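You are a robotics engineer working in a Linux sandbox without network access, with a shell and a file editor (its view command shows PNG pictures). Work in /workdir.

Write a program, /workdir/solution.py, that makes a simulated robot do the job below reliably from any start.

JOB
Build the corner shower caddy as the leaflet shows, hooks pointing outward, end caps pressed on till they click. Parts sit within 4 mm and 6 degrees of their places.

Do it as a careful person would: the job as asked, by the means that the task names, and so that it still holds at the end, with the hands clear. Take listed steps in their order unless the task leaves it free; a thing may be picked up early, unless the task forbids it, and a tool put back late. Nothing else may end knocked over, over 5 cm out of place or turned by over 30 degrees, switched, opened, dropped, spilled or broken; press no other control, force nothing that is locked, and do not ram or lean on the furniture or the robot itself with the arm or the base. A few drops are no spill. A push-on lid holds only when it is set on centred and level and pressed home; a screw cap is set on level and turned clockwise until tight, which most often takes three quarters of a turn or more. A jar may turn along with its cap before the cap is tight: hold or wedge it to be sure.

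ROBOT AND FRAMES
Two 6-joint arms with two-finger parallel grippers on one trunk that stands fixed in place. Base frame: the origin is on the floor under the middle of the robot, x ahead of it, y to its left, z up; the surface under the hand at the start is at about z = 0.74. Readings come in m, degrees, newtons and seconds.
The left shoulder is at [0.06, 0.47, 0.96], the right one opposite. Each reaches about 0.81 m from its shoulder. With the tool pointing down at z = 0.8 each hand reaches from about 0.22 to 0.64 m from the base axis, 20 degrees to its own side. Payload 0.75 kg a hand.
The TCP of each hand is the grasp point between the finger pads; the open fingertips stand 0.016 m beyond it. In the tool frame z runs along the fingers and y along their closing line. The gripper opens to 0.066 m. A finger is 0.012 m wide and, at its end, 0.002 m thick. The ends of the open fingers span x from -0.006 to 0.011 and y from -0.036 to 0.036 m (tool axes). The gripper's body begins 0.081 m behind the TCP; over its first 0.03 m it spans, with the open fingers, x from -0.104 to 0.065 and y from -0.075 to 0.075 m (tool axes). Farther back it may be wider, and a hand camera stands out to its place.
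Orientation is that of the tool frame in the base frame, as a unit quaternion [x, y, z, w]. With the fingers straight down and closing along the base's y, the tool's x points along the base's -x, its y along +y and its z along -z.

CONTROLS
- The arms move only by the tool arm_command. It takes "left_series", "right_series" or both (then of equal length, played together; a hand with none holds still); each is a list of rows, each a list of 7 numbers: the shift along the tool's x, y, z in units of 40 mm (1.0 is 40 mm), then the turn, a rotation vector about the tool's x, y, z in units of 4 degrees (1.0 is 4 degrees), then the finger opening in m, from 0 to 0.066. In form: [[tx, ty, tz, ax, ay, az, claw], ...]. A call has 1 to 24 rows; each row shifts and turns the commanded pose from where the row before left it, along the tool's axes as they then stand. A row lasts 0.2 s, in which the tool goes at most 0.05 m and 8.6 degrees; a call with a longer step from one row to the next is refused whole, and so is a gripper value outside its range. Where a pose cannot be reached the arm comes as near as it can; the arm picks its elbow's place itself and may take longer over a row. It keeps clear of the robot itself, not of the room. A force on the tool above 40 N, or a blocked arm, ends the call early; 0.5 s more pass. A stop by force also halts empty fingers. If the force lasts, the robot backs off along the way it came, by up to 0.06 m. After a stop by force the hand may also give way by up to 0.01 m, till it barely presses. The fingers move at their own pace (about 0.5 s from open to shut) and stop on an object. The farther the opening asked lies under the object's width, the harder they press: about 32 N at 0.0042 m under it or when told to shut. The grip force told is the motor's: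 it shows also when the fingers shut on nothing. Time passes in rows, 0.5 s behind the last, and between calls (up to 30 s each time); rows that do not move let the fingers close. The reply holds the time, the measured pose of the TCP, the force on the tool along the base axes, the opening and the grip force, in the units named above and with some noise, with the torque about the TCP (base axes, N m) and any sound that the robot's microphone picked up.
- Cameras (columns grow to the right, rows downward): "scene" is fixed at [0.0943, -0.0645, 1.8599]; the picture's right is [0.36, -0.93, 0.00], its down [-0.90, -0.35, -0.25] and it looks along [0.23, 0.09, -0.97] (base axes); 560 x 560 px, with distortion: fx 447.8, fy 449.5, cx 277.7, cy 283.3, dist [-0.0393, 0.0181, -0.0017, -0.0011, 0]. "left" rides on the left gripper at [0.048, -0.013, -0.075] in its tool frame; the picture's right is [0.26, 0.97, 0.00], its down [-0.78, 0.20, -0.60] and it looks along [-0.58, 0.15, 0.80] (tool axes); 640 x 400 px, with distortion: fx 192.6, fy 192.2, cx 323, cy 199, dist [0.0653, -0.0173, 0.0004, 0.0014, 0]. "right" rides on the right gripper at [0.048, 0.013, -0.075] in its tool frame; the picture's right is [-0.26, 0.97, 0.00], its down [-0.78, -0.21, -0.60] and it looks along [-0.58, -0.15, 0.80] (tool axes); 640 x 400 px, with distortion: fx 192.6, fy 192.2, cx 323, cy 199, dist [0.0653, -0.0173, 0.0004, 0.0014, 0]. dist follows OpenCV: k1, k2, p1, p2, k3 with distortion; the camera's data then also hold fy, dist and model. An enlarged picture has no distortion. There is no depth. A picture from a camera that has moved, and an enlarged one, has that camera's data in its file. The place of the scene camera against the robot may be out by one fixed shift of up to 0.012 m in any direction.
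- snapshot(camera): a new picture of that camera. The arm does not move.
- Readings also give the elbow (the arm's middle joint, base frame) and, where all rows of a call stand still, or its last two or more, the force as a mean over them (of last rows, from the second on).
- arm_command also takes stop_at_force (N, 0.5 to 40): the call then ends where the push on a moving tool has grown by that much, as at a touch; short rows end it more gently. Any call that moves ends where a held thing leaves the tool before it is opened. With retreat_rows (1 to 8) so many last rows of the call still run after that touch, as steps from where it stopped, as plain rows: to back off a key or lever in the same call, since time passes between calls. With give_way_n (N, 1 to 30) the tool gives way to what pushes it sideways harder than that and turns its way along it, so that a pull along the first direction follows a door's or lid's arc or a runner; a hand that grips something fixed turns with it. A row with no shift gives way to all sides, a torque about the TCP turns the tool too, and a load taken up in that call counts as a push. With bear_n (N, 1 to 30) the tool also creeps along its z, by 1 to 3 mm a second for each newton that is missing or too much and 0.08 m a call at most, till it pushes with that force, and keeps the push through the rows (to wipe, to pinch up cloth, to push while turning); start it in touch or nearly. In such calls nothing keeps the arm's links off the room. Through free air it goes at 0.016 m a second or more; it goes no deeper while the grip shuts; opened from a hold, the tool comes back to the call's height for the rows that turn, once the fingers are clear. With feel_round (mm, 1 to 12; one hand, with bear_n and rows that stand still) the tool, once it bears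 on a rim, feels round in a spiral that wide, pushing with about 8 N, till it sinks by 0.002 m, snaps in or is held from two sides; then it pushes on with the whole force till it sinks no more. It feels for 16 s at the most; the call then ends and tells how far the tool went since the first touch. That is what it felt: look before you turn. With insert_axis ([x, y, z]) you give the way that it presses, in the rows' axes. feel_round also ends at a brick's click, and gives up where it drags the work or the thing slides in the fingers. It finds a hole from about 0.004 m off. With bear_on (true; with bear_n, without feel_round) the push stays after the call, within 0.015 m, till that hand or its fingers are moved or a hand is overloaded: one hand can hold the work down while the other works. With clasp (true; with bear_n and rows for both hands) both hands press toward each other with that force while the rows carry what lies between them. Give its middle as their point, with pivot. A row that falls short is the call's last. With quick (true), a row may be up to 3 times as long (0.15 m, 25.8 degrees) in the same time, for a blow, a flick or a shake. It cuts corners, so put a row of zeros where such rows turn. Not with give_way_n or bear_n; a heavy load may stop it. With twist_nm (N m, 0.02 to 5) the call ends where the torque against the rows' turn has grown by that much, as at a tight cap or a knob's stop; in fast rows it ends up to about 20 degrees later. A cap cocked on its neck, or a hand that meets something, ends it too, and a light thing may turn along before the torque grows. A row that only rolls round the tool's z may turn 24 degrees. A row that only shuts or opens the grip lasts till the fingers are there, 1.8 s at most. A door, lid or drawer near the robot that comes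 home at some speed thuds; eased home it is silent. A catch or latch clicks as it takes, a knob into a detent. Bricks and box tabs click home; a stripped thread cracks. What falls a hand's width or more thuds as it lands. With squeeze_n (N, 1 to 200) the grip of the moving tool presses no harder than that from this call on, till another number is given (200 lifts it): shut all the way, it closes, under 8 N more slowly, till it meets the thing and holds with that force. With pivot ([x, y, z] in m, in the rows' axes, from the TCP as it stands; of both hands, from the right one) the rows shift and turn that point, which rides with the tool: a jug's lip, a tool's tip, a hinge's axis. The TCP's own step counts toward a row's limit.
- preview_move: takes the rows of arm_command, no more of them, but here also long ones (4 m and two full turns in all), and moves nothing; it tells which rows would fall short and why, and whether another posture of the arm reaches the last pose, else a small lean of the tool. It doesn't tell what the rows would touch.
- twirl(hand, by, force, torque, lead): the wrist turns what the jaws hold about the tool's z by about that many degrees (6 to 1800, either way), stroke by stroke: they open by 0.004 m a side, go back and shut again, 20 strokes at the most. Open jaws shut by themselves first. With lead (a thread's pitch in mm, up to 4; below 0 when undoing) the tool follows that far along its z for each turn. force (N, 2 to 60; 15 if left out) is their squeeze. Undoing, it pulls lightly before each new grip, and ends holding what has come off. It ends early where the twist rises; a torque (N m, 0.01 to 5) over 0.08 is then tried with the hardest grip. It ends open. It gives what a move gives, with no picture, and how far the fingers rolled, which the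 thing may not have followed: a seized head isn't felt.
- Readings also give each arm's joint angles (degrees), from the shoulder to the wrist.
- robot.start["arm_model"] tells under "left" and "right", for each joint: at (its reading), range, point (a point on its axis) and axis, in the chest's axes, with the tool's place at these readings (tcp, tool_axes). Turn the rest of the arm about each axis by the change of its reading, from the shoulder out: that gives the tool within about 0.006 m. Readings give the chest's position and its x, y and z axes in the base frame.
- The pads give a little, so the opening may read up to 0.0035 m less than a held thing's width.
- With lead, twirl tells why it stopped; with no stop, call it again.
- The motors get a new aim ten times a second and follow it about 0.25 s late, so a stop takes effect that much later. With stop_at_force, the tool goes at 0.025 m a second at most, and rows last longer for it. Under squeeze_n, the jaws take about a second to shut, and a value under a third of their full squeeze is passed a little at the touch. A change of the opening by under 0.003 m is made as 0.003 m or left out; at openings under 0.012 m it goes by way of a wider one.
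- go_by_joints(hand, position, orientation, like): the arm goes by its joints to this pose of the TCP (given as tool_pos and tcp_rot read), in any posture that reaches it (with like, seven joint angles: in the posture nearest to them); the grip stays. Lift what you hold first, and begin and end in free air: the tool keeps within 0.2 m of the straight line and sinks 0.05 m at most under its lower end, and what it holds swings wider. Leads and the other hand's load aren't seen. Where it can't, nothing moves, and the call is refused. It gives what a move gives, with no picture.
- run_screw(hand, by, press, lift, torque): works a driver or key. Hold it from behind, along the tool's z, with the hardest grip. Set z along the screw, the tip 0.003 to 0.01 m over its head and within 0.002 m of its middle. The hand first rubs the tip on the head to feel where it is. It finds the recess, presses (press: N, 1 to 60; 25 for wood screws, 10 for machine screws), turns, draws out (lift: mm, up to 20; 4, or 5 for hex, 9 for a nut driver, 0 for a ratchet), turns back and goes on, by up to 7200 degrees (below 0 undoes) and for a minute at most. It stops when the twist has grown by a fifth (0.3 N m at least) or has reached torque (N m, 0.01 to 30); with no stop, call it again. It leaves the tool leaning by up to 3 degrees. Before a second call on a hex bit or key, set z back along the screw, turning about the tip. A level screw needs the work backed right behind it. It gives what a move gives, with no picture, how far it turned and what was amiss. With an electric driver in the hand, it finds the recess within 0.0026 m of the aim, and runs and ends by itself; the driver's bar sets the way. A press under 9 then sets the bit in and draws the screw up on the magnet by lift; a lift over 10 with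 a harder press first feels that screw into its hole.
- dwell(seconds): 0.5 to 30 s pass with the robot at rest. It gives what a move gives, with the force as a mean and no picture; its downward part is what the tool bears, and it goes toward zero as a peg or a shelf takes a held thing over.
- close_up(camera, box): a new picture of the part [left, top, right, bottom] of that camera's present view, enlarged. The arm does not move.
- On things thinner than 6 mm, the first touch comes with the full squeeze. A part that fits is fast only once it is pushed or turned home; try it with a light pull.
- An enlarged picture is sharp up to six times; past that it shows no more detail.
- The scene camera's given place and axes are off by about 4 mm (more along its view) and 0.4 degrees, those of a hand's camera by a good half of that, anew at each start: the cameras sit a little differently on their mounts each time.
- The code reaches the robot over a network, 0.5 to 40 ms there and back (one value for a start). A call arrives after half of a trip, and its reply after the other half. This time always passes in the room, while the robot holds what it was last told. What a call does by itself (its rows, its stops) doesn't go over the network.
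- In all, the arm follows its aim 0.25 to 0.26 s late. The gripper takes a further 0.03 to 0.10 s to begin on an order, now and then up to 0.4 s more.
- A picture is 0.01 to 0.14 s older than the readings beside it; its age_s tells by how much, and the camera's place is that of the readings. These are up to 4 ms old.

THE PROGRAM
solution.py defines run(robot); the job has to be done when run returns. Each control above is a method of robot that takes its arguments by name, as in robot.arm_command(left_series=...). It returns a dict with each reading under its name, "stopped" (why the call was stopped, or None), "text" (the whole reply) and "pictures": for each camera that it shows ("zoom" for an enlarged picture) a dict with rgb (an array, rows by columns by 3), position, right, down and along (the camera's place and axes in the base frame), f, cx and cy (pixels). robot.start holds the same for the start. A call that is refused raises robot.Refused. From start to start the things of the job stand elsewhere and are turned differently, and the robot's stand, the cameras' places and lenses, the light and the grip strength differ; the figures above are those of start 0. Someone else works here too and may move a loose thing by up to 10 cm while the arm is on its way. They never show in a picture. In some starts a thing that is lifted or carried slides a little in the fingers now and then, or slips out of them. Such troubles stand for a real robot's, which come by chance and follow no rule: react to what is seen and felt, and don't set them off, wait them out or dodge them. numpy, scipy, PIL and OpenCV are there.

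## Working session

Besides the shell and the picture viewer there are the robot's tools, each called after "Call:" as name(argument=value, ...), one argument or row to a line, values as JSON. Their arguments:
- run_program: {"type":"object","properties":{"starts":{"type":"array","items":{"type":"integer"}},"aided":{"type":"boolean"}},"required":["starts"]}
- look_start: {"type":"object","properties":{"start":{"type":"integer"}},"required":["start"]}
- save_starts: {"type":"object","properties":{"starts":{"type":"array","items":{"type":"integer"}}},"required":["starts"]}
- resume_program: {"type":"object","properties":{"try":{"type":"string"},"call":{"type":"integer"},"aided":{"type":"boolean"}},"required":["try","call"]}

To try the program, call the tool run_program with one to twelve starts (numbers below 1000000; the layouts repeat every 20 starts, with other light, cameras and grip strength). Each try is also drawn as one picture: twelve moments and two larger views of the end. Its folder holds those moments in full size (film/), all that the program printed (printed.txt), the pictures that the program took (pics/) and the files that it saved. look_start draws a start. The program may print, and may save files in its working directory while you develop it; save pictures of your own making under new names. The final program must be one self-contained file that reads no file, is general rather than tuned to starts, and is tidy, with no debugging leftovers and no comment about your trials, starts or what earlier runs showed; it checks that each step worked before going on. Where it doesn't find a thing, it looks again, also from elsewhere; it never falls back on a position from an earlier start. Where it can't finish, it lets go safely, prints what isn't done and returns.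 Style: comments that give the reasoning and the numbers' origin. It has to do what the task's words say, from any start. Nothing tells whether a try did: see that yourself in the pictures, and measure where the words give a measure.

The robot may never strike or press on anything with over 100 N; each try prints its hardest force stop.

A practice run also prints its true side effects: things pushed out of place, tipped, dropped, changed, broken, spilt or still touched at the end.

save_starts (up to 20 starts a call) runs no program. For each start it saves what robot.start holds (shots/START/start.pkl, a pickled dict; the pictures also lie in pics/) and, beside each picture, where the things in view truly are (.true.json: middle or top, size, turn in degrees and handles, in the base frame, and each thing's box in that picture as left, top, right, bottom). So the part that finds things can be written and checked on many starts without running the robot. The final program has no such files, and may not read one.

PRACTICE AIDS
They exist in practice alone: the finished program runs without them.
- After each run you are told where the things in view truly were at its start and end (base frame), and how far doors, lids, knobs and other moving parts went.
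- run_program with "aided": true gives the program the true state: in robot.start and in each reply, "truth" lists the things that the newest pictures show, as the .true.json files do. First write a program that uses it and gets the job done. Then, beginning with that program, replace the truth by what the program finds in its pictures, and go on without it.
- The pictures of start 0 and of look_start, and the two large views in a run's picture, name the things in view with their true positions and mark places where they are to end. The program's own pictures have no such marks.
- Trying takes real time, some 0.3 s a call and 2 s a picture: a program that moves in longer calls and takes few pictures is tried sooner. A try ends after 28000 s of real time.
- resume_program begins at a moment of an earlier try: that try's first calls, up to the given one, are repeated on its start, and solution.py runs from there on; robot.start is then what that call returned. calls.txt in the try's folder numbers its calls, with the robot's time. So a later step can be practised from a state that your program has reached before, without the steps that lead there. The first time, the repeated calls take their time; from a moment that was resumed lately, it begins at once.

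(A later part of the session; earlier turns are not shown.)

```bash
cd /workdir && wc -l dev/*.py build.py && cat dev/s1_geom.py dev/s2_parts.py
```

```text
    94 dev/ba.py
    57 dev/cal.py
    48 dev/ex.py
  1493 dev/frozen.py
   102 dev/harness.py
    25 dev/hyper.py
     8 dev/kin_tmp.py
    31 dev/kinfit.py
    20 dev/lay.py
   289 dev/old_vision.py
    18 dev/plot.py
    87 dev/pshapes.py
    29 dev/rect.py
   169 dev/s1_geom.py
   142 dev/s2_parts.py
   336 dev/s3_vision.py
   169 dev/s4_arm.py
   328 dev/s5_world.py
   349 dev/s6_task.py
    45 dev/t_arm.py
    25 dev/t_arm2.py
    15 dev/wrapper.py
     9 build.py
  3888 total
import cv2
import numpy as np
from scipy.spatial import cKDTree
from scipy.spatial.transform import Rotation

MM = 0.001
DEG = np.pi / 180
TABLE_Z = 0.74
UP = np.array([0.0, 0.0, 1.0])


# ---------------------------------------------------------------------------
# Poses: 4 x 4 matrices, in metres
# ---------------------------------------------------------------------------

def pose(position=(0, 0, 0), rotation=None):
    T = np.eye(4)
    T[:3, 3] = position
    if rotation is not None:
        T[:3, :3] = rotation
    return T


def shift(x=0.0, y=0.0, z=0.0):
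    """A translation given in millimetres."""
    return pose(np.array([x, y, z]) * MM)


def turn(axis, degrees):
    return pose(rotation=cv2.Rodrigues(np.eye(3)["xyz".index(axis)] * degrees * DEG)[0])


def inv(T):
    return pose(-T[:3, :3].T @ T[:3, 3], T[:3, :3].T)


def apply(T, points):
    return np.asarray(points) @ T[:3, :3].T + T[:3, 3]


def from_vector(d):
    """The pose for a shift d[:3] and a rotation vector d[3:]."""
    return pose(d[:3], cv2.Rodrigues(np.array(d[3:], float))[0])


def to_vector(T):
    return np.r_[T[:3, 3], Rotation.from_matrix(T[:3, :3]).as_rotvec()]


def between(A, B, fraction):
    """Straight line and shortest turn from pose A to pose B."""
    return A @ from_vector(to_vector(inv(A) @ B) * fraction)


def unit(v):
    v = np.asarray(v, float)
    return v / np.maximum(np.linalg.norm(v, axis=-1, keepdims=True), 1e-12)


def length(v):
    return np.linalg.norm(v, axis=-1)


def yaw_of(T):
    """Turn about the vertical in degrees, whatever the lean."""
    return np.arctan2(T[1, 0] - T[0, 1], T[0, 0] + T[1, 1]) / DEG


def tilt_of(T):
    return np.arccos(np.clip(T[2, 2], -1, 1)) / DEG


def wrap(degrees, period=360.0):
    return (degrees + period / 2) % period - period / 2


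def spread(xy, z, tilt, yaw):
    """Standard deviations of a pose, given in millimetres and degrees."""
    return np.array([xy * MM, xy * MM, z * MM, tilt * DEG, tilt * DEG, yaw * DEG])


# ---------------------------------------------------------------------------
# Shapes: every solid is a stack of rings joined by quads, in millimetres
# ---------------------------------------------------------------------------

class Solid:
    """Rings run anticlockwise, and follow each other up the outside and down the inside."""

    CREASE = np.cos(35 * DEG)  # faces that meet more sharply than this show a line

    def __init__(self, rings, colour, at=np.eye(4)):
        rings = np.asarray(rings, float)
        n, k = rings.shape[:2]
        self.colour = colour
        self.vertices = apply(at, rings.reshape(-1, 3) * MM)
        corner = np.arange(n * k).reshape(n, k)
        beside = np.roll(corner, -1, 1)
        self.quads = np.stack([corner[:-1], beside[:-1], beside[1:], corner[1:]], -1).reshape(-1, 4)
        if np.linalg.det(at) < 0:
            self.quads = self.quads[:, ::-1]
        a, b, c, d = self.vertices[self.quads].transpose(1, 0, 2)
        self.normals = unit(np.cross(c - a, d - b))
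        self.offsets = np.sum(self.normals * (a + b + c + d) / 4, 1)
        face = corner[:-1]
        round_faces = np.stack([np.r_[face[:1], face], np.r_[face, face[-1:]]], -1)
        upward_faces = np.stack([face, np.roll(face, 1, 1)], -1)
        self.edge_faces = np.r_[round_faces.reshape(-1, 2), upward_faces.reshape(-1, 2)]
        self.edges = np.r_[np.stack([corner, beside], -1).reshape(-1, 2),
                           np.stack([corner[:-1], corner[1:]], -1).reshape(-1, 2)]
        one, two = self.edge_faces.T
        self.crease = (one == two) | (np.sum(self.normals[one] * self.normals[two], 1) < self.CREASE)
        # Points a millimetre apart on every edge; a view picks those that it sees as lines.
        start, end = self.vertices[self.edges].transpose(1, 0, 2)
        count = np.ceil(length(end - start) / MM - 1e-6).astype(int)
        self.point_edge = np.repeat(np.arange(len(count)), count)
        rank = np.arange(count.sum()) - np.repeat(np.cumsum(count) - count, count)
        self.steps = (end - start)[self.point_edge] / count[self.point_edge, None]
        self.points = start[self.point_edge] + self.steps * (rank[:, None] + 0.5)


def surface(solids, step):
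    """Points about a step (mm) apart all over the solids, to reckon clearances with."""
    points = []
    for solid in solids:
        for a, b, c, d in solid.vertices[solid.quads]:
            u, v = (np.linspace(0, 1, 2 + int(max(length(one), length(two)) / (step * MM)))
                    for one, two in ((b - a, c - d), (d - a, c - b)))
            u, v = u[:, None, None], v[:, None]
            points.append(((a + u * (b - a)) * (1 - v) + (d + u * (c - d)) * v).reshape(-1, 3))
    points = np.concatenate(points)
    return points[np.unique(np.round(points / (0.7 * step * MM)), axis=0, return_index=True)[1]]


def level(outline, z):
    return np.c_[outline, np.full(len(outline), z)]


def hub(ring):
    """The ring drawn together to its middle, which closes a solid."""
    return np.tile(np.mean(ring, 0), (len(ring), 1))


def closed(rings):
    return [hub(rings[0]), *rings, hub(rings[-1])]


def lathe(profile, sides=28):
    angle = np.arange(sides) * 2 * np.pi / sides
    return [level(r * np.c_[np.cos(angle), np.sin(angle)], z) for r, z in profile]


def oblong(x, y, radius=0.0, steps=4):
    """Outline of a rectangle with rounded corners."""
    points = []
    for quarter, (sx, sy) in enumerate([(1, 1), (-1, 1), (-1, -1), (1, -1)]):
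        angle = (quarter + np.linspace(0, 1, steps + 1)) * np.pi / 2
        points.append(np.c_[sx * (x / 2 - radius) + radius * np.cos(angle),
                            sy * (y / 2 - radius) + radius * np.sin(angle)])
    return np.concatenate(points)


def block(xs, ys, zs, radius=0.0, steps=2):
    """Rings of a box between the given limits, with all edges rounded."""
    steps = steps if radius else 0
    angle = np.linspace(0, np.pi / 2, steps + 1)
    inset, rise = radius * (1 - np.sin(angle)), radius * (1 - np.cos(angle))
    profile = [*zip(inset, zs[0] + rise), *zip(inset[::-1], zs[1] - rise[::-1])]
    return closed([level(oblong(np.ptp(xs) - 2 * d, np.ptp(ys) - 2 * d, radius - d, steps)
                         + [np.mean(xs), np.mean(ys)], z) for d, z in profile])


# ---------------------------------------------------------------------------
# The kit. Sizes are in millimetres, measured from enlarged pictures of the parts.
# Each part's origin is in the middle of its underside and its z points up.
# ---------------------------------------------------------------------------

TABLE_COLOUR = (140, 126, 100)
STEEL = (170, 165, 150)  # mirrors its surroundings, so its tone is never relied on
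GREY, SLATE, BLACK, WHITE = (92, 96, 98), (66, 66, 66), (32, 32, 32), (180, 180, 175)
TEAL, BLUE, YELLOW = (35, 130, 122), (36, 70, 150), (195, 150, 18)
PINK, ORANGE, WOOD = (185, 118, 135), (190, 90, 22), (140, 102, 62)

# A tray is a quarter circle of 180 mm radius; its corner lies on +y, its arc towards -y.
TRAY_RADIUS, TRAY_CORNER, TRAY_WALL, TRAY_HEIGHT, TRAY_FLOOR = 180.2, 90.0, 3.1, 20.0, 4.0
POSTS = [(0.0, 67.1), (-102.5, -35.5), (102.5, -35.5)]
BASE_FEET, PAD_TOP, PEG_TOP, BUSH_TOP = 2.0, 10.0, 26.0, 8.0
LONG_LEG, SHORT_LEG, SPIGOT = 100.0, 70.0, 24.0
DRIP_SEAT_Y, SOAP_SEAT_Y, POT_SEAT_Y = -30.0, -43.0, 19.0
SOCKETS = [shift(0, TRAY_CORNER) @ turn("z", a) @ shift(0, -188, TRAY_HEIGHT) for a in (-17, 17)]
HOOK_PIN, PAN_FLOOR, GRID_HEIGHT = 14.0, 2.0, 25.0
RACK_PLACES = [shift(x, 0, 10) for x in range(-125, 126, 50)]
BOARD_HOOKS = [shift(x, 33.7, 48.4) @ turn("x", 2) for x in (-30, 30)]
BOARD_CAPS = [shift(x, -34.3, 10) for x in (-46.7, 0, 46.7)]


def tray_outline(inset, radius):
    """The quarter circle, drawn in by inset, with its three corners rounded."""
    angle = np.linspace(-135, -45, 13) * DEG
    corners = np.r_[[[0, 0]], TRAY_RADIUS * np.c_[np.cos(angle), np.sin(angle)]]
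    normals = unit(np.roll(corners, -1, 0) - corners)[:, ::-1] * [1, -1]
    points = []
    for corner, before, after in zip(corners, np.roll(normals, 1, 0), normals):
        mitre = (before + after) / (1 + before @ after)
        if before @ after > 0.5:
            points.append([corner - inset * mitre])
        else:
            arc = np.arctan2(before[1], before[0]) + np.linspace(0, np.arccos(before @ after), 5)
            points.append(corner - (inset + radius) * mitre + radius * np.c_[np.cos(arc), np.sin(arc)])
    return np.concatenate(points) + [0, TRAY_CORNER]


def tray(colour, z=0.0):
    outer, inner = tray_outline(0, 8.2), tray_outline(TRAY_WALL, 5)
    return Solid(closed([level(outer, 0), level(outer, TRAY_HEIGHT), level(inner, TRAY_HEIGHT),
                         level(inner, TRAY_FLOOR)]), colour, shift(z=z))


def pan_seat(pan_length, colour, at):
    """A 6 mm high frame that leaves 0.6 mm round a pan."""
    outer, inner = oblong(pan_length + 9.2, 65.2, 0.3), oblong(pan_length + 1.2, 57.2, 7.3)
    return Solid([level(outer, 0), level(outer, 6), level(inner, 6), level(inner, 0)], colour, at)


def base_solids():
    floor = BASE_FEET + TRAY_FLOOR
    peg = lathe([(12.5, floor), (12.5, PAD_TOP - 0.3), (6, PAD_TOP), (6, PEG_TOP - 1.5), (4.5, PEG_TOP),
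                 (0, PEG_TOP)])
    return [tray(GREY, BASE_FEET), pan_seat(110, GREY, shift(0, DRIP_SEAT_Y, floor)),
            *(Solid(peg, GREY, shift(x, y)) for x, y in POSTS)]


def shelf_solids(colour):
    bush = lathe([(12.4, TRAY_FLOOR), (12.4, BUSH_TOP - 0.4), (6.45, BUSH_TOP - 0.4), (6.45, 0)])
    slot = level(oblong(2.8, 33.8, steps=0) + [0, -145.1], TRAY_FLOOR + 0.05)
    return [tray(colour), *(Solid(bush, colour, shift(x, y)) for x, y in POSTS),
            *(Solid([slot, hub(slot)], BLACK, shift(0, TRAY_CORNER) @ turn("z", a)) for a in range(-28, 29, 7))]


def hook_shelf_solids():
    outer, bore = oblong(16, 16.5, steps=0) + [0, 0.75], oblong(8.8, 8.8, steps=0)
    socket = [level(outer, -19.5), level(outer, -0.7), level(bore, -0.7), level(bore, -19.5)]
    return shelf_solids(TEAL) + [Solid(socket, TEAL, at) for at in SOCKETS]


def soap_shelf_solids():
    ring = lathe([(27.4, 0), (27.4, 6.3), (24.4, 6.3), (24.4, 0)])
    return shelf_solids(WHITE) + [pan_seat(85, WHITE, shift(0, SOAP_SEAT_Y, TRAY_FLOOR)),
                                  Solid(ring, WHITE, shift(0, POT_SEAT_Y, TRAY_FLOOR))]


def leg_solids(height):
    top = height + SPIGOT
    return [Solid(lathe([(0, 0), (10, 0), (10, height - 0.6), (9.4, height), (0, height)]), STEEL),
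            Solid(lathe([(5.95, height), (5.95, top - 1.5), (4.5, top), (0, top)]), SLATE)]


def pan_solids(pan_length, height, colour):
    profile = [(4, 0), (1.9, 0.9), (1, 3), (0, height), (2, height), (3, 6), (3.5, 4), (5, 2.5), (7, PAN_FLOOR)]
    return [Solid(closed([level(oblong(pan_length - 2 * d, 56 - 2 * d, 8.7 - d), z) for d, z in profile]), colour)]


def hook_solids():
    """The hook's origin is where its pin meets its head; the hook itself points to -y."""
    boxes = [((-7, 7), (-14.7, 7.3), (0, 12), 1.9), ((-5, 5), (-14.6, -10), (-32.9, 1), 1.1),
             ((-5, 5), (-32.6, -10), (-32.9, -28.9), 1.1), ((-5, 5), (-32.6, -28), (-32.9, -16.4), 1.1),
             ((-4, 4), (-4, 4), (-HOOK_PIN, 1), 1.0)]
    return [Solid(block(*box), ORANGE) for box in boxes]


def cap_solids():
    angle = np.arange(-15, 91, 15) * DEG
    knob = zip(10.95 * np.cos(angle), 22.7 + 10.5 * np.sin(angle))
    return [Solid(lathe([(0, 0), (10, 0), (9.55, 13.5), *knob]), BLACK)]


def grid_solids():
    fins = [block((x, x + 3.85), (-22.9, 22.9), (7.8, GRID_HEIGHT))[1:] for x in np.linspace(-35, 31.15, 8)]
    return [Solid(rings, WHITE) for rings in [block((-35, 35), (-22.9, 22.9), (0, 7.8)), *fins]]


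def pot_solids():
    return [Solid(lathe([(0, 0), (22.6, 0), (26, 70), (24, 70), (20.6, 3), (0, 3)], 40), YELLOW)]


def soap_solids():
    return [Solid(block((-31, 31), (-20, 20), (0, 20), 6, 4), PINK)]


def rack_solids():
    return [Solid(block((-145.8, 145.8), (-24.1, 24.1), (0, 10), 1), WOOD)]


def board_solids():
    posts = [block((x - 7.7, x + 7.7), (25.5, 42.5), (10, 48)) for x in (-30, 30)]
    return [Solid(rings, WOOD) for rings in [block((-71, 71), (-52.3, 52.3), (0, 10), 1), *posts]]


# Sections of a finger in tool axes: z, its limits in x, and its limits outward from the opening.
FINGER = [(-81, -15.8, 19.1, 6.5, 25.3), (-60.7, -17.3, 20.6, 7.0, 25.1), (-57, -23.7, 26.1, 6.5, 25.1),
          (-52, -24.1, 29.6, 6.1, 24.0), (-47, -22.9, 26.3, 5.9, 24.0), (-40.1, -20.4, 19.9, 5.2, 24.0),
          (-27, -15.7, 17.2, 3.95, 20.0), (-10, -9.8, 13.9, 2.3, 12.65), (14.8, -0.9, 9.1, -0.1, 1.5)]
# The rest of the hand as boxes: slide rail, motor, camera, and the bracket opposite the camera.
HAND_BOXES = [((-26, 26), (-76, 76), (-112, -79)), ((-30, 30), (-24, 24), (-215, -112)),
              ((26, 66), (-28, 28), (-100, -70)), ((-108, -30), (-27, 27), (-150, -95))]
HAND = [Solid(block(*box), BLACK) for box in HAND_BOXES]
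PINCH = shift(3, 0, 10)  # where things are taken: the fingertips end 6 mm farther on and 7 mm to each side


def finger_solids(opening):
    rings = closed([level([(x1, y1), (x0, y1), (x0, y0), (x1, y0)], z) for z, x0, x1, y0, y1 in FINGER])
    return [Solid(rings, BLACK, np.diag([1.0, side, 1, 1]) @ shift(0, opening / 2)) for side in (1, -1)]
```

```bash
cd /workdir && cat dev/s3_vision.py
```

```text
# ---------------------------------------------------------------------------
# Vision: the edges of the known shapes are fitted to the edges in the pictures
# ---------------------------------------------------------------------------

# Colours are compared as differences of logarithms, which takes out a camera's gain and
# cast. The rows give brightness and two hues; hue counts double, as shadows leave it alone.
OPPONENT = np.array([[0.33, 0.34, 0.33], [0.8, -0.8, 0.0], [0.45, 0.45, -0.9]], np.float32)
DARK_FLOOR = 22.0  # grey levels added before the logarithm, so that grain in the dark stays small
NEAREST = 0.008    # m in front of a lens


def tone(rgb):
    return np.log(np.asarray(rgb, np.float32) + DARK_FLOOR) @ OPPONENT.T


class Body:
    """Something with a pose. It rides on a parent (None: the room) near an anchor; how far
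    it is off that anchor is a set of unknowns in the estimate."""

    def __init__(self, estimate, solids=(), parent=None, unknowns=6):
        self.estimate, self.solids, self.parent = estimate, solids, parent
        self.anchor, self.basis = np.eye(4), np.eye(6, unknowns)
        self.slot = estimate.enrol(self, unknowns)

    @property
    def offset(self):
        return from_vector(self.basis @ self.estimate.state[self.slot])

    @property
    def T(self):
        return (np.eye(4) if self.parent is None else self.parent.T) @ self.anchor @ self.offset

    @property
    def doubt(self):
        return self.basis @ self.estimate.cov[self.slot, self.slot] @ self.basis.T

    def rides_on(self, other):
        return self is other or (self.parent is not None and self.parent.rides_on(other))

    def put(self, parent, T, sigma):
        """Forget all about this body but that it rides on this parent and is now near T."""
        self.parent, self.anchor = parent, T if parent is None else inv(parent.T) @ T
        self.fade(0.0, sigma)

    def fade(self, keep, sigma):
        """Keep this share of each unknown, and fill the rest with fresh doubt."""
        keep = np.broadcast_to(keep, len(sigma))
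        self.estimate.state[self.slot] *= keep
        self.estimate.cov[self.slot] *= keep[:, None]
        self.estimate.cov[:, self.slot] *= keep
        self.loosen(sigma * np.sqrt(1 - keep ** 2))

    def loosen(self, sigma):
        self.estimate.cov[self.slot, self.slot] += np.diag(sigma ** 2 + 1e-12)

    def move(self, step):
        """Make the likeliest change of the unknowns that moves the body by a step in its own axes."""
        change = to_vector(self.offset @ step) - to_vector(self.offset)
        self.estimate.state += self.estimate.cov[:, self.slot] @ self.basis.T @ np.linalg.solve(self.doubt, change)


class View:
    """A picture as a pinhole camera would have taken it. It holds good till that camera moves."""

    def __init__(self, picture, camera):
        self.camera = camera
        self.f = float(picture["f"])
        self.centre = np.array([picture["cx"], picture["cy"]], float)
        self.rgb = np.ascontiguousarray(picture["rgb"], np.uint8)
        self.size = np.array(self.rgb.shape[1::-1])
        self.valid = np.ones(self.rgb.shape[:2], bool)
        if picture.get("dist") is not None:
            ideal = np.array([[self.f, 0, self.centre[0]], [0, self.f, self.centre[1]], [0, 0, 1]])
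            real = ideal.copy()
            real[1, 1] = picture.get("fy", self.f)
            x, y = cv2.initUndistortRectifyMap(real, np.asarray(picture["dist"], float), None, ideal,
                                               tuple(map(int, self.size)), cv2.CV_32FC1)
            self.rgb = cv2.remap(self.rgb, x, y, cv2.INTER_CUBIC, borderMode=cv2.BORDER_REPLICATE)
            self.valid = (x > 1) & (y > 1) & (x < self.size[0] - 2) & (y < self.size[1] - 2)
        self.cache = {}

    @property
    def T(self):
        return self.camera.T

    def pixels(self, points):
        """Pixels of points given in the camera's axes."""
        return points[..., :2] / np.maximum(points[..., 2:], 1e-4) * self.f + self.centre

    def inside(self, pixels):
        ok = np.all((pixels > 2) & (pixels < self.size - 3), -1)
        index = np.where(ok[..., None], pixels, 0).astype(int)
        return ok & self.valid[index[..., 1], index[..., 0]]

    def slopes(self, blur):
        """The blurred picture, its tone gradients along x and y, and their level in plain areas."""
        if blur not in self.cache:
            soft = cv2.GaussianBlur(self.rgb.astype(np.float32), (0, 0), blur)
            tones = tone(soft)
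            gx = cv2.Sobel(tones, -1, 1, 0, scale=1 / 8)
            gy = cv2.Sobel(tones, -1, 0, 1, scale=1 / 8)
            grain = float(np.median(length(gx[::5, ::5])))
            self.cache[blur] = soft, gx, gy, max(3.5 * grain, 0.014 / blur)
        return self.cache[blur]


def cast(view, bodies, pixels):
    """Depth and expected tone of what lies behind each pixel, and whether that tone is certain."""
    rays = np.c_[(pixels - view.centre) / view.f, np.ones(len(pixels))]
    depth = np.full(len(rays), np.inf)
    colour = np.tile(np.array(TABLE_COLOUR, float), (len(rays), 1))
    certain = np.ones(len(rays), bool)
    to_camera = inv(view.T)
    for body in bodies:
        T = to_camera @ body.T
        eye = inv(T)[:3, 3]
        for solid in body.solids:
            corners = apply(T, solid.vertices)
            if corners[:, 2].max() < NEAREST:
                continue
            chosen = np.arange(len(rays))
            if corners[:, 2].min() > 1e-3:
                box = view.pixels(corners)
                chosen = np.flatnonzero(np.all((pixels > box.min(0)) & (pixels < box.max(0)), 1))
            height = solid.normals @ eye - solid.offsets
            front = np.flatnonzero(height > 1e-9)
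            if not len(chosen) or not len(front):
                continue
            # A ray meets a quad if it passes on the inner side of all four of its edges.
            quads = corners[solid.quads[front]]
            sides = np.cross(np.roll(quads, -1, 1), quads).astype(np.float32)
            some = rays[chosen].astype(np.float32)
            hit = some @ sides[:, 0].T >= 0
            for k in (1, 2, 3):
                hit &= some @ sides[:, k].T >= 0
            ray, face = np.nonzero(hit)
            ray, face = chosen[ray], front[face]
            slant = np.sum((solid.normals[face] @ T[:3, :3].T) * rays[ray], 1)
            distance = height[face] / np.maximum(-slant, 1e-9)
            order = np.argsort(-distance)
            order = order[(distance[order] < depth[ray[order]]) & (distance[order] > NEAREST)]
            ray, face = ray[order], face[order]
            depth[ray] = distance[order]
            # The light comes from above: upright faces are about 0.6 as bright as level ones.
            light = 0.6 + 0.4 * np.clip(solid.normals[face] @ body.T[2, :3], -0.3, 1)
            colour[ray] = light[:, None] * solid.colour
            certain[ray] = solid.colour is not STEEL
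    return depth, tone(colour), certain


class Lines:
    """Points on the edges of the wanted bodies that a view should show, with the step in tone
    expected across each. The other bodies only hide them or form their background."""

    def __init__(self, view, wanted, others=(), spacing=5.0, probe=1.2):
        to_camera = inv(view.T)
        found = [(np.zeros(0, int), np.zeros((0, 3)), np.zeros((0, 3)), np.zeros((0, 2)), np.zeros((0, 2), int))]
        for index, body in enumerate(wanted):
            T = to_camera @ body.T
            eye = inv(T)[:3, 3]
            for number, solid in enumerate(body.solids):
                front = solid.normals @ eye - solid.offsets > 1e-9
                one, two = front[solid.edge_faces.T]
                chosen = np.flatnonzero(((one != two) | (solid.crease & one))[solid.point_edge])
                points = apply(T, solid.points[chosen])
                keep = (points[:, 2] > NEAREST) & view.inside(view.pixels(points))
                if not keep.any():
                    continue
                chosen, points = chosen[keep], points[keep]
                along = view.pixels(points + solid.steps[chosen] @ T[:3, :3].T) - view.pixels(points)
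                keep = np.diff(np.floor(np.cumsum(length(along)) / spacing + 0.5), prepend=0) > 0
                found.append((np.full(keep.sum(), index), solid.points[chosen[keep]], points[keep], along[keep],
                              np.c_[np.full(keep.sum(), number), chosen[keep]]))
        owner, local, points, along, source = map(np.concatenate, zip(*found))
        pixels, normal = view.pixels(points), unit(along[:, ::-1] * [1, -1])
        reach = np.maximum(probe, 0.5 * MM * view.f / points[:, 2:]) * normal
        everything = [*wanted, *(body for body in others if body not in wanted)]
        depth, tones, certain = cast(view, everything, np.r_[pixels, pixels + reach, pixels - reach])
        n = len(pixels)
        step = tones[n:2 * n] - tones[2 * n:]
        # Where two solids merge without a step or a gap there is no line to see.
        gap = np.abs(np.minimum(depth[n:2 * n], 9) - np.minimum(depth[2 * n:], 9)) > 4 * MM
        keep = (depth[:n] > points[:, 2] - 1.2 * MM) & (gap | (length(step) > 0.03))
        self.view, self.wanted = view, list(wanted)
        self.owner, self.local, self.points, self.source = owner[keep], local[keep], points[keep], source[keep]
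        self.pixels, self.normal, self.step = pixels[keep], normal[keep], unit(step[keep])
        self.signed = ((length(step) > 0.2) & certain[n:2 * n] & certain[2 * n:])[keep]

    def strength(self, gradient, grain):
        """0 to 1: how much tone gradients (points by trials by 3) look like the expected edges."""
        size = length(gradient) + 1e-9
        agree = np.einsum("ptc,pc->pt", gradient, self.step) / size
        trust = np.where(self.signed[:, None], np.clip(0.35 + 0.75 * agree, 0.06, 1), 0.6)
        return trust * size ** 2 / (size ** 2 + grain ** 2)

    def measure(self, reach):
        """Look this many pixels to both sides of each point and keep the four best edges."""
        stride = max(1.0, reach / 12)
        soft, _, _, grain = self.view.slopes(0.8 if stride < 1.5 else 1.5)
        half = int(np.ceil(reach / stride)) + 2
        offsets = np.arange(-half, half + 1) * stride
        where = self.pixels[:, None] + offsets[:, None] * self.normal[:, None]
        sideways = self.normal[:, None, ::-1] * [1.5, -1.5]
        profile = sum(cv2.remap(soft, (where + k * sideways).astype(np.float32), None, cv2.INTER_LINEAR,
                                borderMode=cv2.BORDER_REPLICATE) for k in (-1, 0, 1)) / 3
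        tones = tone(profile)
        strength = self.strength((tones[:, 2:] - tones[:, :-2]) / (2 * stride), 0.75 * grain)
        # Peaks are placed on the plain grey levels; logarithms would pull them to the dark side.
        rise = length(profile[:, 2:] - profile[:, :-2])
        before, at, after = rise[:, :-2], rise[:, 1:-1], rise[:, 2:]
        strength = strength[:, 1:-1] * ((at >= before) & (at > after))
        place = offsets[2:-2] + stride * 0.5 * (after - before) / np.maximum(2 * at - before - after, 1e-6)
        best = np.argsort(-strength, 1)[:, :4]
        self.weights = np.take_along_axis(strength, best, 1)
        self.places = np.clip(np.take_along_axis(place, best, 1), -2 * reach, 2 * reach)

    def motion(self, estimate):
        """How each point moves in the picture with each unknown: points by 2 by unknowns."""
        x, y, z = self.points.T
        camera, one = self.view.T, np.ones(len(z))
        pull = np.stack([np.c_[one, 0 * one, -x / z], np.c_[0 * one, one, -y / z]], 1) @ camera[:3, :3].T
        pull *= self.view.f / z[:, None, None]
        J = np.zeros((len(z), 2, len(estimate.state)))
        for body in estimate.bodies:
            sign = np.array([int(seen.rides_on(body)) for seen in self.wanted]) - self.view.camera.rides_on(body)
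            some = np.flatnonzero(sign[self.owner])
            if len(some):
                T = body.T
                force = (pull[some] * sign[self.owner[some], None, None]) @ T[:3, :3]
                lever = apply(inv(T) @ camera, self.points[some])[:, None]
                J[some, :, body.slot] = np.concatenate([force @ body.offset[:3, :3].T,
                                                        np.cross(lever, force)], -1) @ body.basis
        return J

    def score(self, where, blur):
        """Summed edge strength for each of many trial places of the points (points by trials by 2)."""
        _, gx, gy, grain = self.view.slopes(blur)
        gradient = sum(cv2.remap(g, where.astype(np.float32), None, cv2.INTER_NEAREST) * n[:, None, None]
                       for g, n in zip((gx, gy), self.normal.T.astype(np.float32)))
        # An edge of the wrong sense counts against a trial, so that clutter scores nothing on the whole.
        power = np.einsum("ptc,ptc->pt", gradient, gradient) + 1e-12
        agree = np.einsum("ptc,pc->pt", gradient, self.step.astype(np.float32)) / np.sqrt(power)
        return np.sum(np.where(self.signed[:, None], agree * agree * agree, 0.25) * power / (power + 6 * grain ** 2), 0)

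    def support(self):
        """For each wanted body: how many of its points lie on an edge, and how many it has."""
        if not len(self.points):
            return np.zeros((2, len(self.wanted)))
        self.measure(5)
        near = np.abs(self.places) < 1.2 + 0.25 * MM * self.view.f / self.points[:, 2:]
        worth = np.where(self.signed, 1.0, 0.4)
        found = np.any(near & (self.weights > 0.25), 1)
        return np.array([np.bincount(self.owner, w, len(self.wanted)) for w in (worth * found, worth)])


class Estimate:
    """One Kalman filter for the unknowns of all bodies. A sight is (view, wanted bodies, other bodies)."""

    def __init__(self):
        self.bodies, self.state, self.cov = [], np.zeros(0), np.zeros((0, 0))
        self.random = np.random.default_rng(0)

    def enrol(self, body, unknowns):
        self.bodies.append(body)
        self.state, self.cov = np.pad(self.state, (0, unknowns)), np.pad(self.cov, (0, unknowns))
        return slice(len(self.state) - unknowns, len(self.state))

    def save(self):
        return self.state.copy(), self.cov.copy(), [(body.parent, body.anchor) for body in self.bodies]

    def restore(self, saved):
        self.state, self.cov = saved[0].copy(), saved[1].copy()
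        for body, (parent, anchor) in zip(self.bodies, saved[2]):
            body.parent, body.anchor = parent, anchor

    def search(self, sights, boldness):
        """Try many random states that the doubt allows and go to the one that puts most points on edges.
        This brings a fit into reach; it leaves the doubt as it is."""
        lines = [Lines(*sight, spacing=8.0, probe=2.5) for sight in sights]
        lines = [line for line in lines if len(line.points)]
        if not lines:
            return
        values, axes = np.linalg.eigh(self.cov)
        root = axes * np.sqrt(np.maximum(values, 0))
        motions = [line.motion(self) @ root for line in lines]
        # Only the few ways of moving that show most in the pictures are worth trying.
        flat = np.concatenate(motions).reshape(-1, len(values))
        effects, ways = (part[..., -6:] for part in np.linalg.eigh(2 * flat.T @ flat / len(flat)))
        effects = np.sqrt(np.maximum(effects, 1e-6))[:, None]
        best, stray = np.zeros((6, 1)), boldness * effects.max()
        for trials in (1500, 600, 300, 300):
            draws = np.repeat(best, trials // best.shape[1], 1)
            draws[:, 1:] += np.minimum(stray / effects, boldness * 0.7) * self.random.standard_normal((6, trials - 1))
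            blur = 1.5 if stray < 6 else 2.5 if stray < 18 else 4.5
            scores = -0.1 * np.sum(draws ** 2, 0)
            for line, motion in zip(lines, motions):
                scores += line.score(line.pixels[:, None] + (motion @ ways @ draws).transpose(0, 2, 1), blur)
            best, stray = draws[:, np.argsort(-scores)[:6]], stray / 3
        self.state = self.state + root @ ways @ best[:, 0]

    def fit(self, sights, reaches):
        """Update the estimate so that the edges match. Each round looks less far (mm) round them."""
        start, update = self.state.copy(), None
        for reach in reaches:
            lines = [line for line in (Lines(*sight) for sight in sights) if len(line.points)]
            if not lines:
                break
            spans = [max(3.0, reach * MM * line.view.f / np.median(line.points[:, 2])) for line in lines]
            for line, span in zip(lines, spans):
                line.measure(span)
            spans = np.repeat(spans, [len(line.points) for line in lines])
            places = np.concatenate([line.places for line in lines])
            weights = np.concatenate([line.weights for line in lines])
            # The shapes are good to about 0.15 mm, which counts in enlarged pictures.
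            slack = np.concatenate([0.15 * MM * line.view.f / line.points[:, 2] for line in lines])
            J = np.concatenate([np.einsum("pc,pcu->pu", line.normal, line.motion(self)) for line in lines])
            seen = np.flatnonzero(J.any(0))
            J, prior = J[:, seen], np.linalg.inv(self.cov[np.ix_(seen, seen)])
            step = (self.state - start)[seen]
            places = places + (J @ step)[:, None]
            for narrowing in np.geomspace(2, 6, 12):
                # Each point is drawn to the edges near it, the nearer and the more alike the harder.
                variance = (np.maximum(spans / narrowing, 0.6) ** 2 + slack ** 2)[:, None]
                share = weights * np.exp(-0.5 * (places - (J @ step)[:, None]) ** 2 / variance)
                share /= share.sum(1, keepdims=True) + 0.15
                # Neighbouring points err alike, so about six of them count as one.
                share /= 6 * variance
                H = prior + J.T @ (J * share.sum(1, keepdims=True))
                step = np.linalg.solve(H, J.T @ np.sum(share * places, 1))
            gain = self.cov[:, seen] @ prior
            self.state = start + gain @ step
            update = gain @ (self.cov[np.ix_(seen, seen)] - np.linalg.inv(H)) @ gain.T
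        if update is not None:
            self.cov -= (update + update.T) / 2
```

```bash
cd /workdir && cat dev/s4_arm.py
```

```text
# ---------------------------------------------------------------------------
# The arms. Joints, in degrees: waist, shoulder, elbow, forearm roll, wrist, tool roll
# ---------------------------------------------------------------------------

# Link lengths from robot.start["arm_model"]. The elbow sits a little ahead of the upper arm.
LINKS = [np.eye(4), np.eye(4), shift(59.55, 0, 300), shift(z=300), np.eye(4), shift(z=199.7)]
AXES = "zyyzyz"
UPPER_ARM, FOREARM, HAND_LENGTH, CRANK = 0.30585, 0.3, 0.1997, 11.227
# Inside the joints' ranges, and off the straight elbow and the straight wrist.
LOWEST, HIGHEST = np.array([-120, -60, 30, -150, 18, -160]), np.array([120, 66, 165, 150, 118, 160])
# Friction leaves each joint this far short of its aim, and it gives like a spring (N m / rad).
# Both come from the readings while a joint is swept to and fro, or pressed against the table.
LAG = np.array([0.2, 0.85, 0.22, 0.22, 0.2, 0.3])
STIFFNESS = np.array([50.0, 250.0, 340.0, 8.0, 110.0, 6.0])
# How far the true hand may be from the read one, as pictures from many postures show. Lasting:
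# each joint's zero, the shoulder's place and the tool's seat. Passing: what changes with posture.
LASTING = np.r_[np.array([0.7, 0.2, 0.2, 2, 1.5, 2.5]) * DEG, np.array([4.5, 2.5, 1]) * MM, spread(0.5, 0.5, 0.4, 0.2)]
PASSING = spread(1, 1, 0.2, 0.2)
WIDE_OPEN = 66.0


class Mishap(Exception):
    """A step went wrong in a way that another go may mend."""


class Arm:
    def __init__(self, robot, side, estimate):
        self.robot, self.side = robot, side
        self.shoulder = np.array([0.06, 0.47 if side == "left" else -0.47, 0.96])
        self.hand = Body(estimate, HAND, unknowns=len(LASTING) + len(PASSING))
        self.hand.loosen(np.r_[LASTING, PASSING])
        self.fingers = Body(estimate, parent=self.hand, unknowns=0)
        self.camera, self.grip = Body(estimate), Body(estimate)
        self.q, self.width, self.held = np.zeros(6), None, None
        self.read(robot.start)
        picture = robot.start["pictures"][side]
        axes = Rotation.from_matrix(np.transpose([picture[axis] for axis in ("right", "down", "along")]))
        self.camera.put(self.hand, pose(picture["position"], axes.as_matrix()), spread(2.5, 2.5, 0.2, 0.2))
        self.grip.put(self.hand, self.hand.T @ PINCH, np.zeros(6))
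        # The robot is sent aim = wish + trim + lag, the lag on the side to which each joint last went.
        self.sent, self.wish = self.hand.anchor, self.q
        self.trim, self.heading = np.zeros(6), np.zeros(6)
        self.opening = self.width

    def frames(self, q):
        frames = [pose(self.shoulder)]
        for link, axis, angle in zip(LINKS, AXES, q):
            frames.append(frames[-1] @ link @ turn(axis, angle))
        return frames[1:]

    def jacobian(self, q):
        """Shift and turn of the tool, in its own axes, for a radian of each joint."""
        frames = self.frames(q)
        joints = [inv(frames[-1]) @ frame for frame in frames]
        axes = np.array([joint[:3, "xyz".index(axis)] for joint, axis in zip(joints, AXES)])
        return np.c_[np.cross([joint[:3, 3] for joint in joints], axes), axes].T

    def solve(self, T):
        """Joint angles, elbow up, at which the tool reads T. Out of reach the elbow comes out straight."""
        wrist = T[:3, 3] - HAND_LENGTH * T[:3, 2] - self.shoulder
        span = np.clip(length(wrist), 0.02, UPPER_ARM + FOREARM - 1e-6)
        waist = np.arctan2(wrist[1], wrist[0]) / DEG
        lean = (np.arctan2(length(wrist[:2]), wrist[2])
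                - np.arccos((UPPER_ARM ** 2 + span ** 2 - FOREARM ** 2) / (2 * UPPER_ARM * span))) / DEG
        bend = np.arccos((span ** 2 - UPPER_ARM ** 2 - FOREARM ** 2) / (2 * UPPER_ARM * FOREARM)) / DEG
        R = turn("y", -lean - bend) @ turn("z", -waist) @ T
        hand = np.arctan2([R[1, 2], length(R[:2, 2]), R[2, 1]], [R[0, 2], R[2, 2], -R[2, 0]]) / DEG
        return np.r_[waist, lean - CRANK, bend + CRANK, hand]

    def error_basis(self, q):
        shoulder = np.r_[self.frames(q)[-1][:3, :3].T, np.zeros((3, 3))]
        return np.c_[self.jacobian(q), shoulder, np.eye(6), np.eye(6)]

    def joints_for(self, T):
        """Joint angles at which the tool truly is at T."""
        q = self.solve(T @ inv(self.hand.offset))
        for _ in range(2):
            q = self.solve(T @ inv(from_vector(self.error_basis(q) @ self.hand.estimate.state[self.hand.slot])))
        return q

    def ease(self, T):
        """Degrees left to the nearest joint limit at T; below zero it cannot be taken."""
        q = self.joints_for(T)
        return min((q - LOWEST).min(), (HIGHEST - q).min())

    def bearing(self, point):
        """The direction from the shoulder to a point, in degrees."""
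        return np.arctan2(point[1] - self.shoulder[1], point[0] - self.shoulder[0]) / DEG

    def read(self, reply):
        self.hand.anchor = pose(reply[self.side + "_tool_pos"],
                                Rotation.from_quat(reply[self.side + "_tcp_rot"]).as_matrix())
        q = self.solve(self.hand.anchor)
        # What was learnt about the passing errors wears off as the joints travel.
        keep = np.exp(-0.02 - length(q - self.q) / 60)
        self.hand.fade(np.r_[np.ones(len(LASTING)), np.full(len(PASSING), keep)], np.r_[LASTING, PASSING])
        self.q, self.hand.basis = q, self.error_basis(q)
        width = reply[self.side + "_grip_width"] / MM
        if width != self.width:
            self.width, self.fingers.solids = width, finger_solids(width)
        self.reply = reply

    def follow(self, path, opening=None):
        """Go through these joint angles, one row for each."""
        self.opening = self.opening if opening is None else float(np.clip(opening, 0, WIDE_OPEN))
        rows = []
        for q in path:
            self.heading = np.clip(self.heading + (q - self.wish) / 0.1, -1, 1)
            self.wish = q
            aim = q + self.trim + LAG * self.heading
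            aim[2] = max(aim[2], CRANK + 8)  # an aim out of reach would be dropped without notice
            aim = self.frames(aim)[-1]
            step = to_vector(inv(self.sent) @ aim)
            pieces = 1 + int(max(length(step[:3]) / 0.048, length(step[3:]) / (8.3 * DEG)))
            for left in range(pieces, 0, -1):
                step = to_vector(inv(self.sent) @ aim) / left
                self.sent = self.sent @ from_vector(step)
                rows.append([*(step[:3] / 0.04).tolist(), *(step[3:] / (4 * DEG)).tolist(), self.opening * MM])
        for first in range(0, len(rows), 24):
            self.read(self.robot.arm_command(**{self.side + "_series": rows[first:first + 24]}))
            if self.reply["stopped"]:
                # After a stop the robot aims at where it has got to.
                self.sent, self.wish = self.hand.anchor, self.q
                self.trim, self.heading = np.zeros(6), np.zeros(6)
                raise Mishap(f"the {self.side} arm was stopped: {self.reply['stopped']}")

    def set_fingers(self, opening):
        self.follow([self.wish] * 2, opening)

    def go(self, poses, pace=30.0, opening=None):
        """Move by the joints through true poses of the tool, pace (mm) in a row, and ease off at both ends."""
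        stops = np.array([self.wish, *map(self.joints_for, poses)])
        tools = [self.frames(q)[-1] for q in stops]
        legs = [max(length(a[:3, 3] - b[:3, 3]) / MM, 5 * np.abs(p - q).max(), 1e-3)
                for a, b, p, q in zip(tools, tools[1:], stops, stops[1:])]
        marks = np.r_[0, np.cumsum(legs)]
        rows = int(np.ceil(marks[-1] / pace + min(1.5, marks[-1] / pace / 2)))
        speed = np.minimum(np.minimum(np.arange(1, rows + 1), np.arange(rows, 0, -1)), 2.5)
        along = np.cumsum(speed) / speed.sum() * marks[-1]
        self.follow(np.transpose([np.interp(along, marks, angles) for angles in stops.T]), opening)

    def miss(self, T, point):
        """How far (mm) a point given in the tool's axes is from where the tool at T would have it."""
        return (apply(self.hand.T, point) - apply(T, point)) / MM

    def settle(self, T, point=(0, 0, 0), within=0.5):
        """Bring a point of the tool exactly over its place. Friction stops the joints at the same
        spot each time they come the same way, so come down again and again and trim the aim."""
        q = self.joints_for(T)
        way = [self.joints_for(shift(z=up) @ T) + [aside, 0, 0, aside, 0, aside]
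               for up, aside in ((9, 0.4), (18, 0.7), (13, 0.4), (8, 0.1), (4, 0), (0, 0))]
        for gain in (1.0, 0.8, 0.6, 0.5, 0.5, 0.5, 0.0):
            self.follow(way)
            miss = self.miss(T, point)
            if length(miss[:2]) < within and abs(miss[2]) < 1.5 and np.abs(q - self.q).max() < 0.8:
                break
            self.trim += gain * np.clip(q - self.q, -3, 3)

    def slide(self, T, pace=8.0):
        """Move straight to T."""
        start = self.frames(self.wish)[-1] @ self.hand.offset
        pieces = 1 + int(length(T[:3, 3] - start[:3, 3]) / 0.015)
        self.go([between(start, T, (k + 1) / pieces) for k in range(pieces)], pace)

    def relax(self):
        """Stop pushing: wish for the place where the arm is."""
        self.follow([(self.wish + self.q) / 2, self.q])
```

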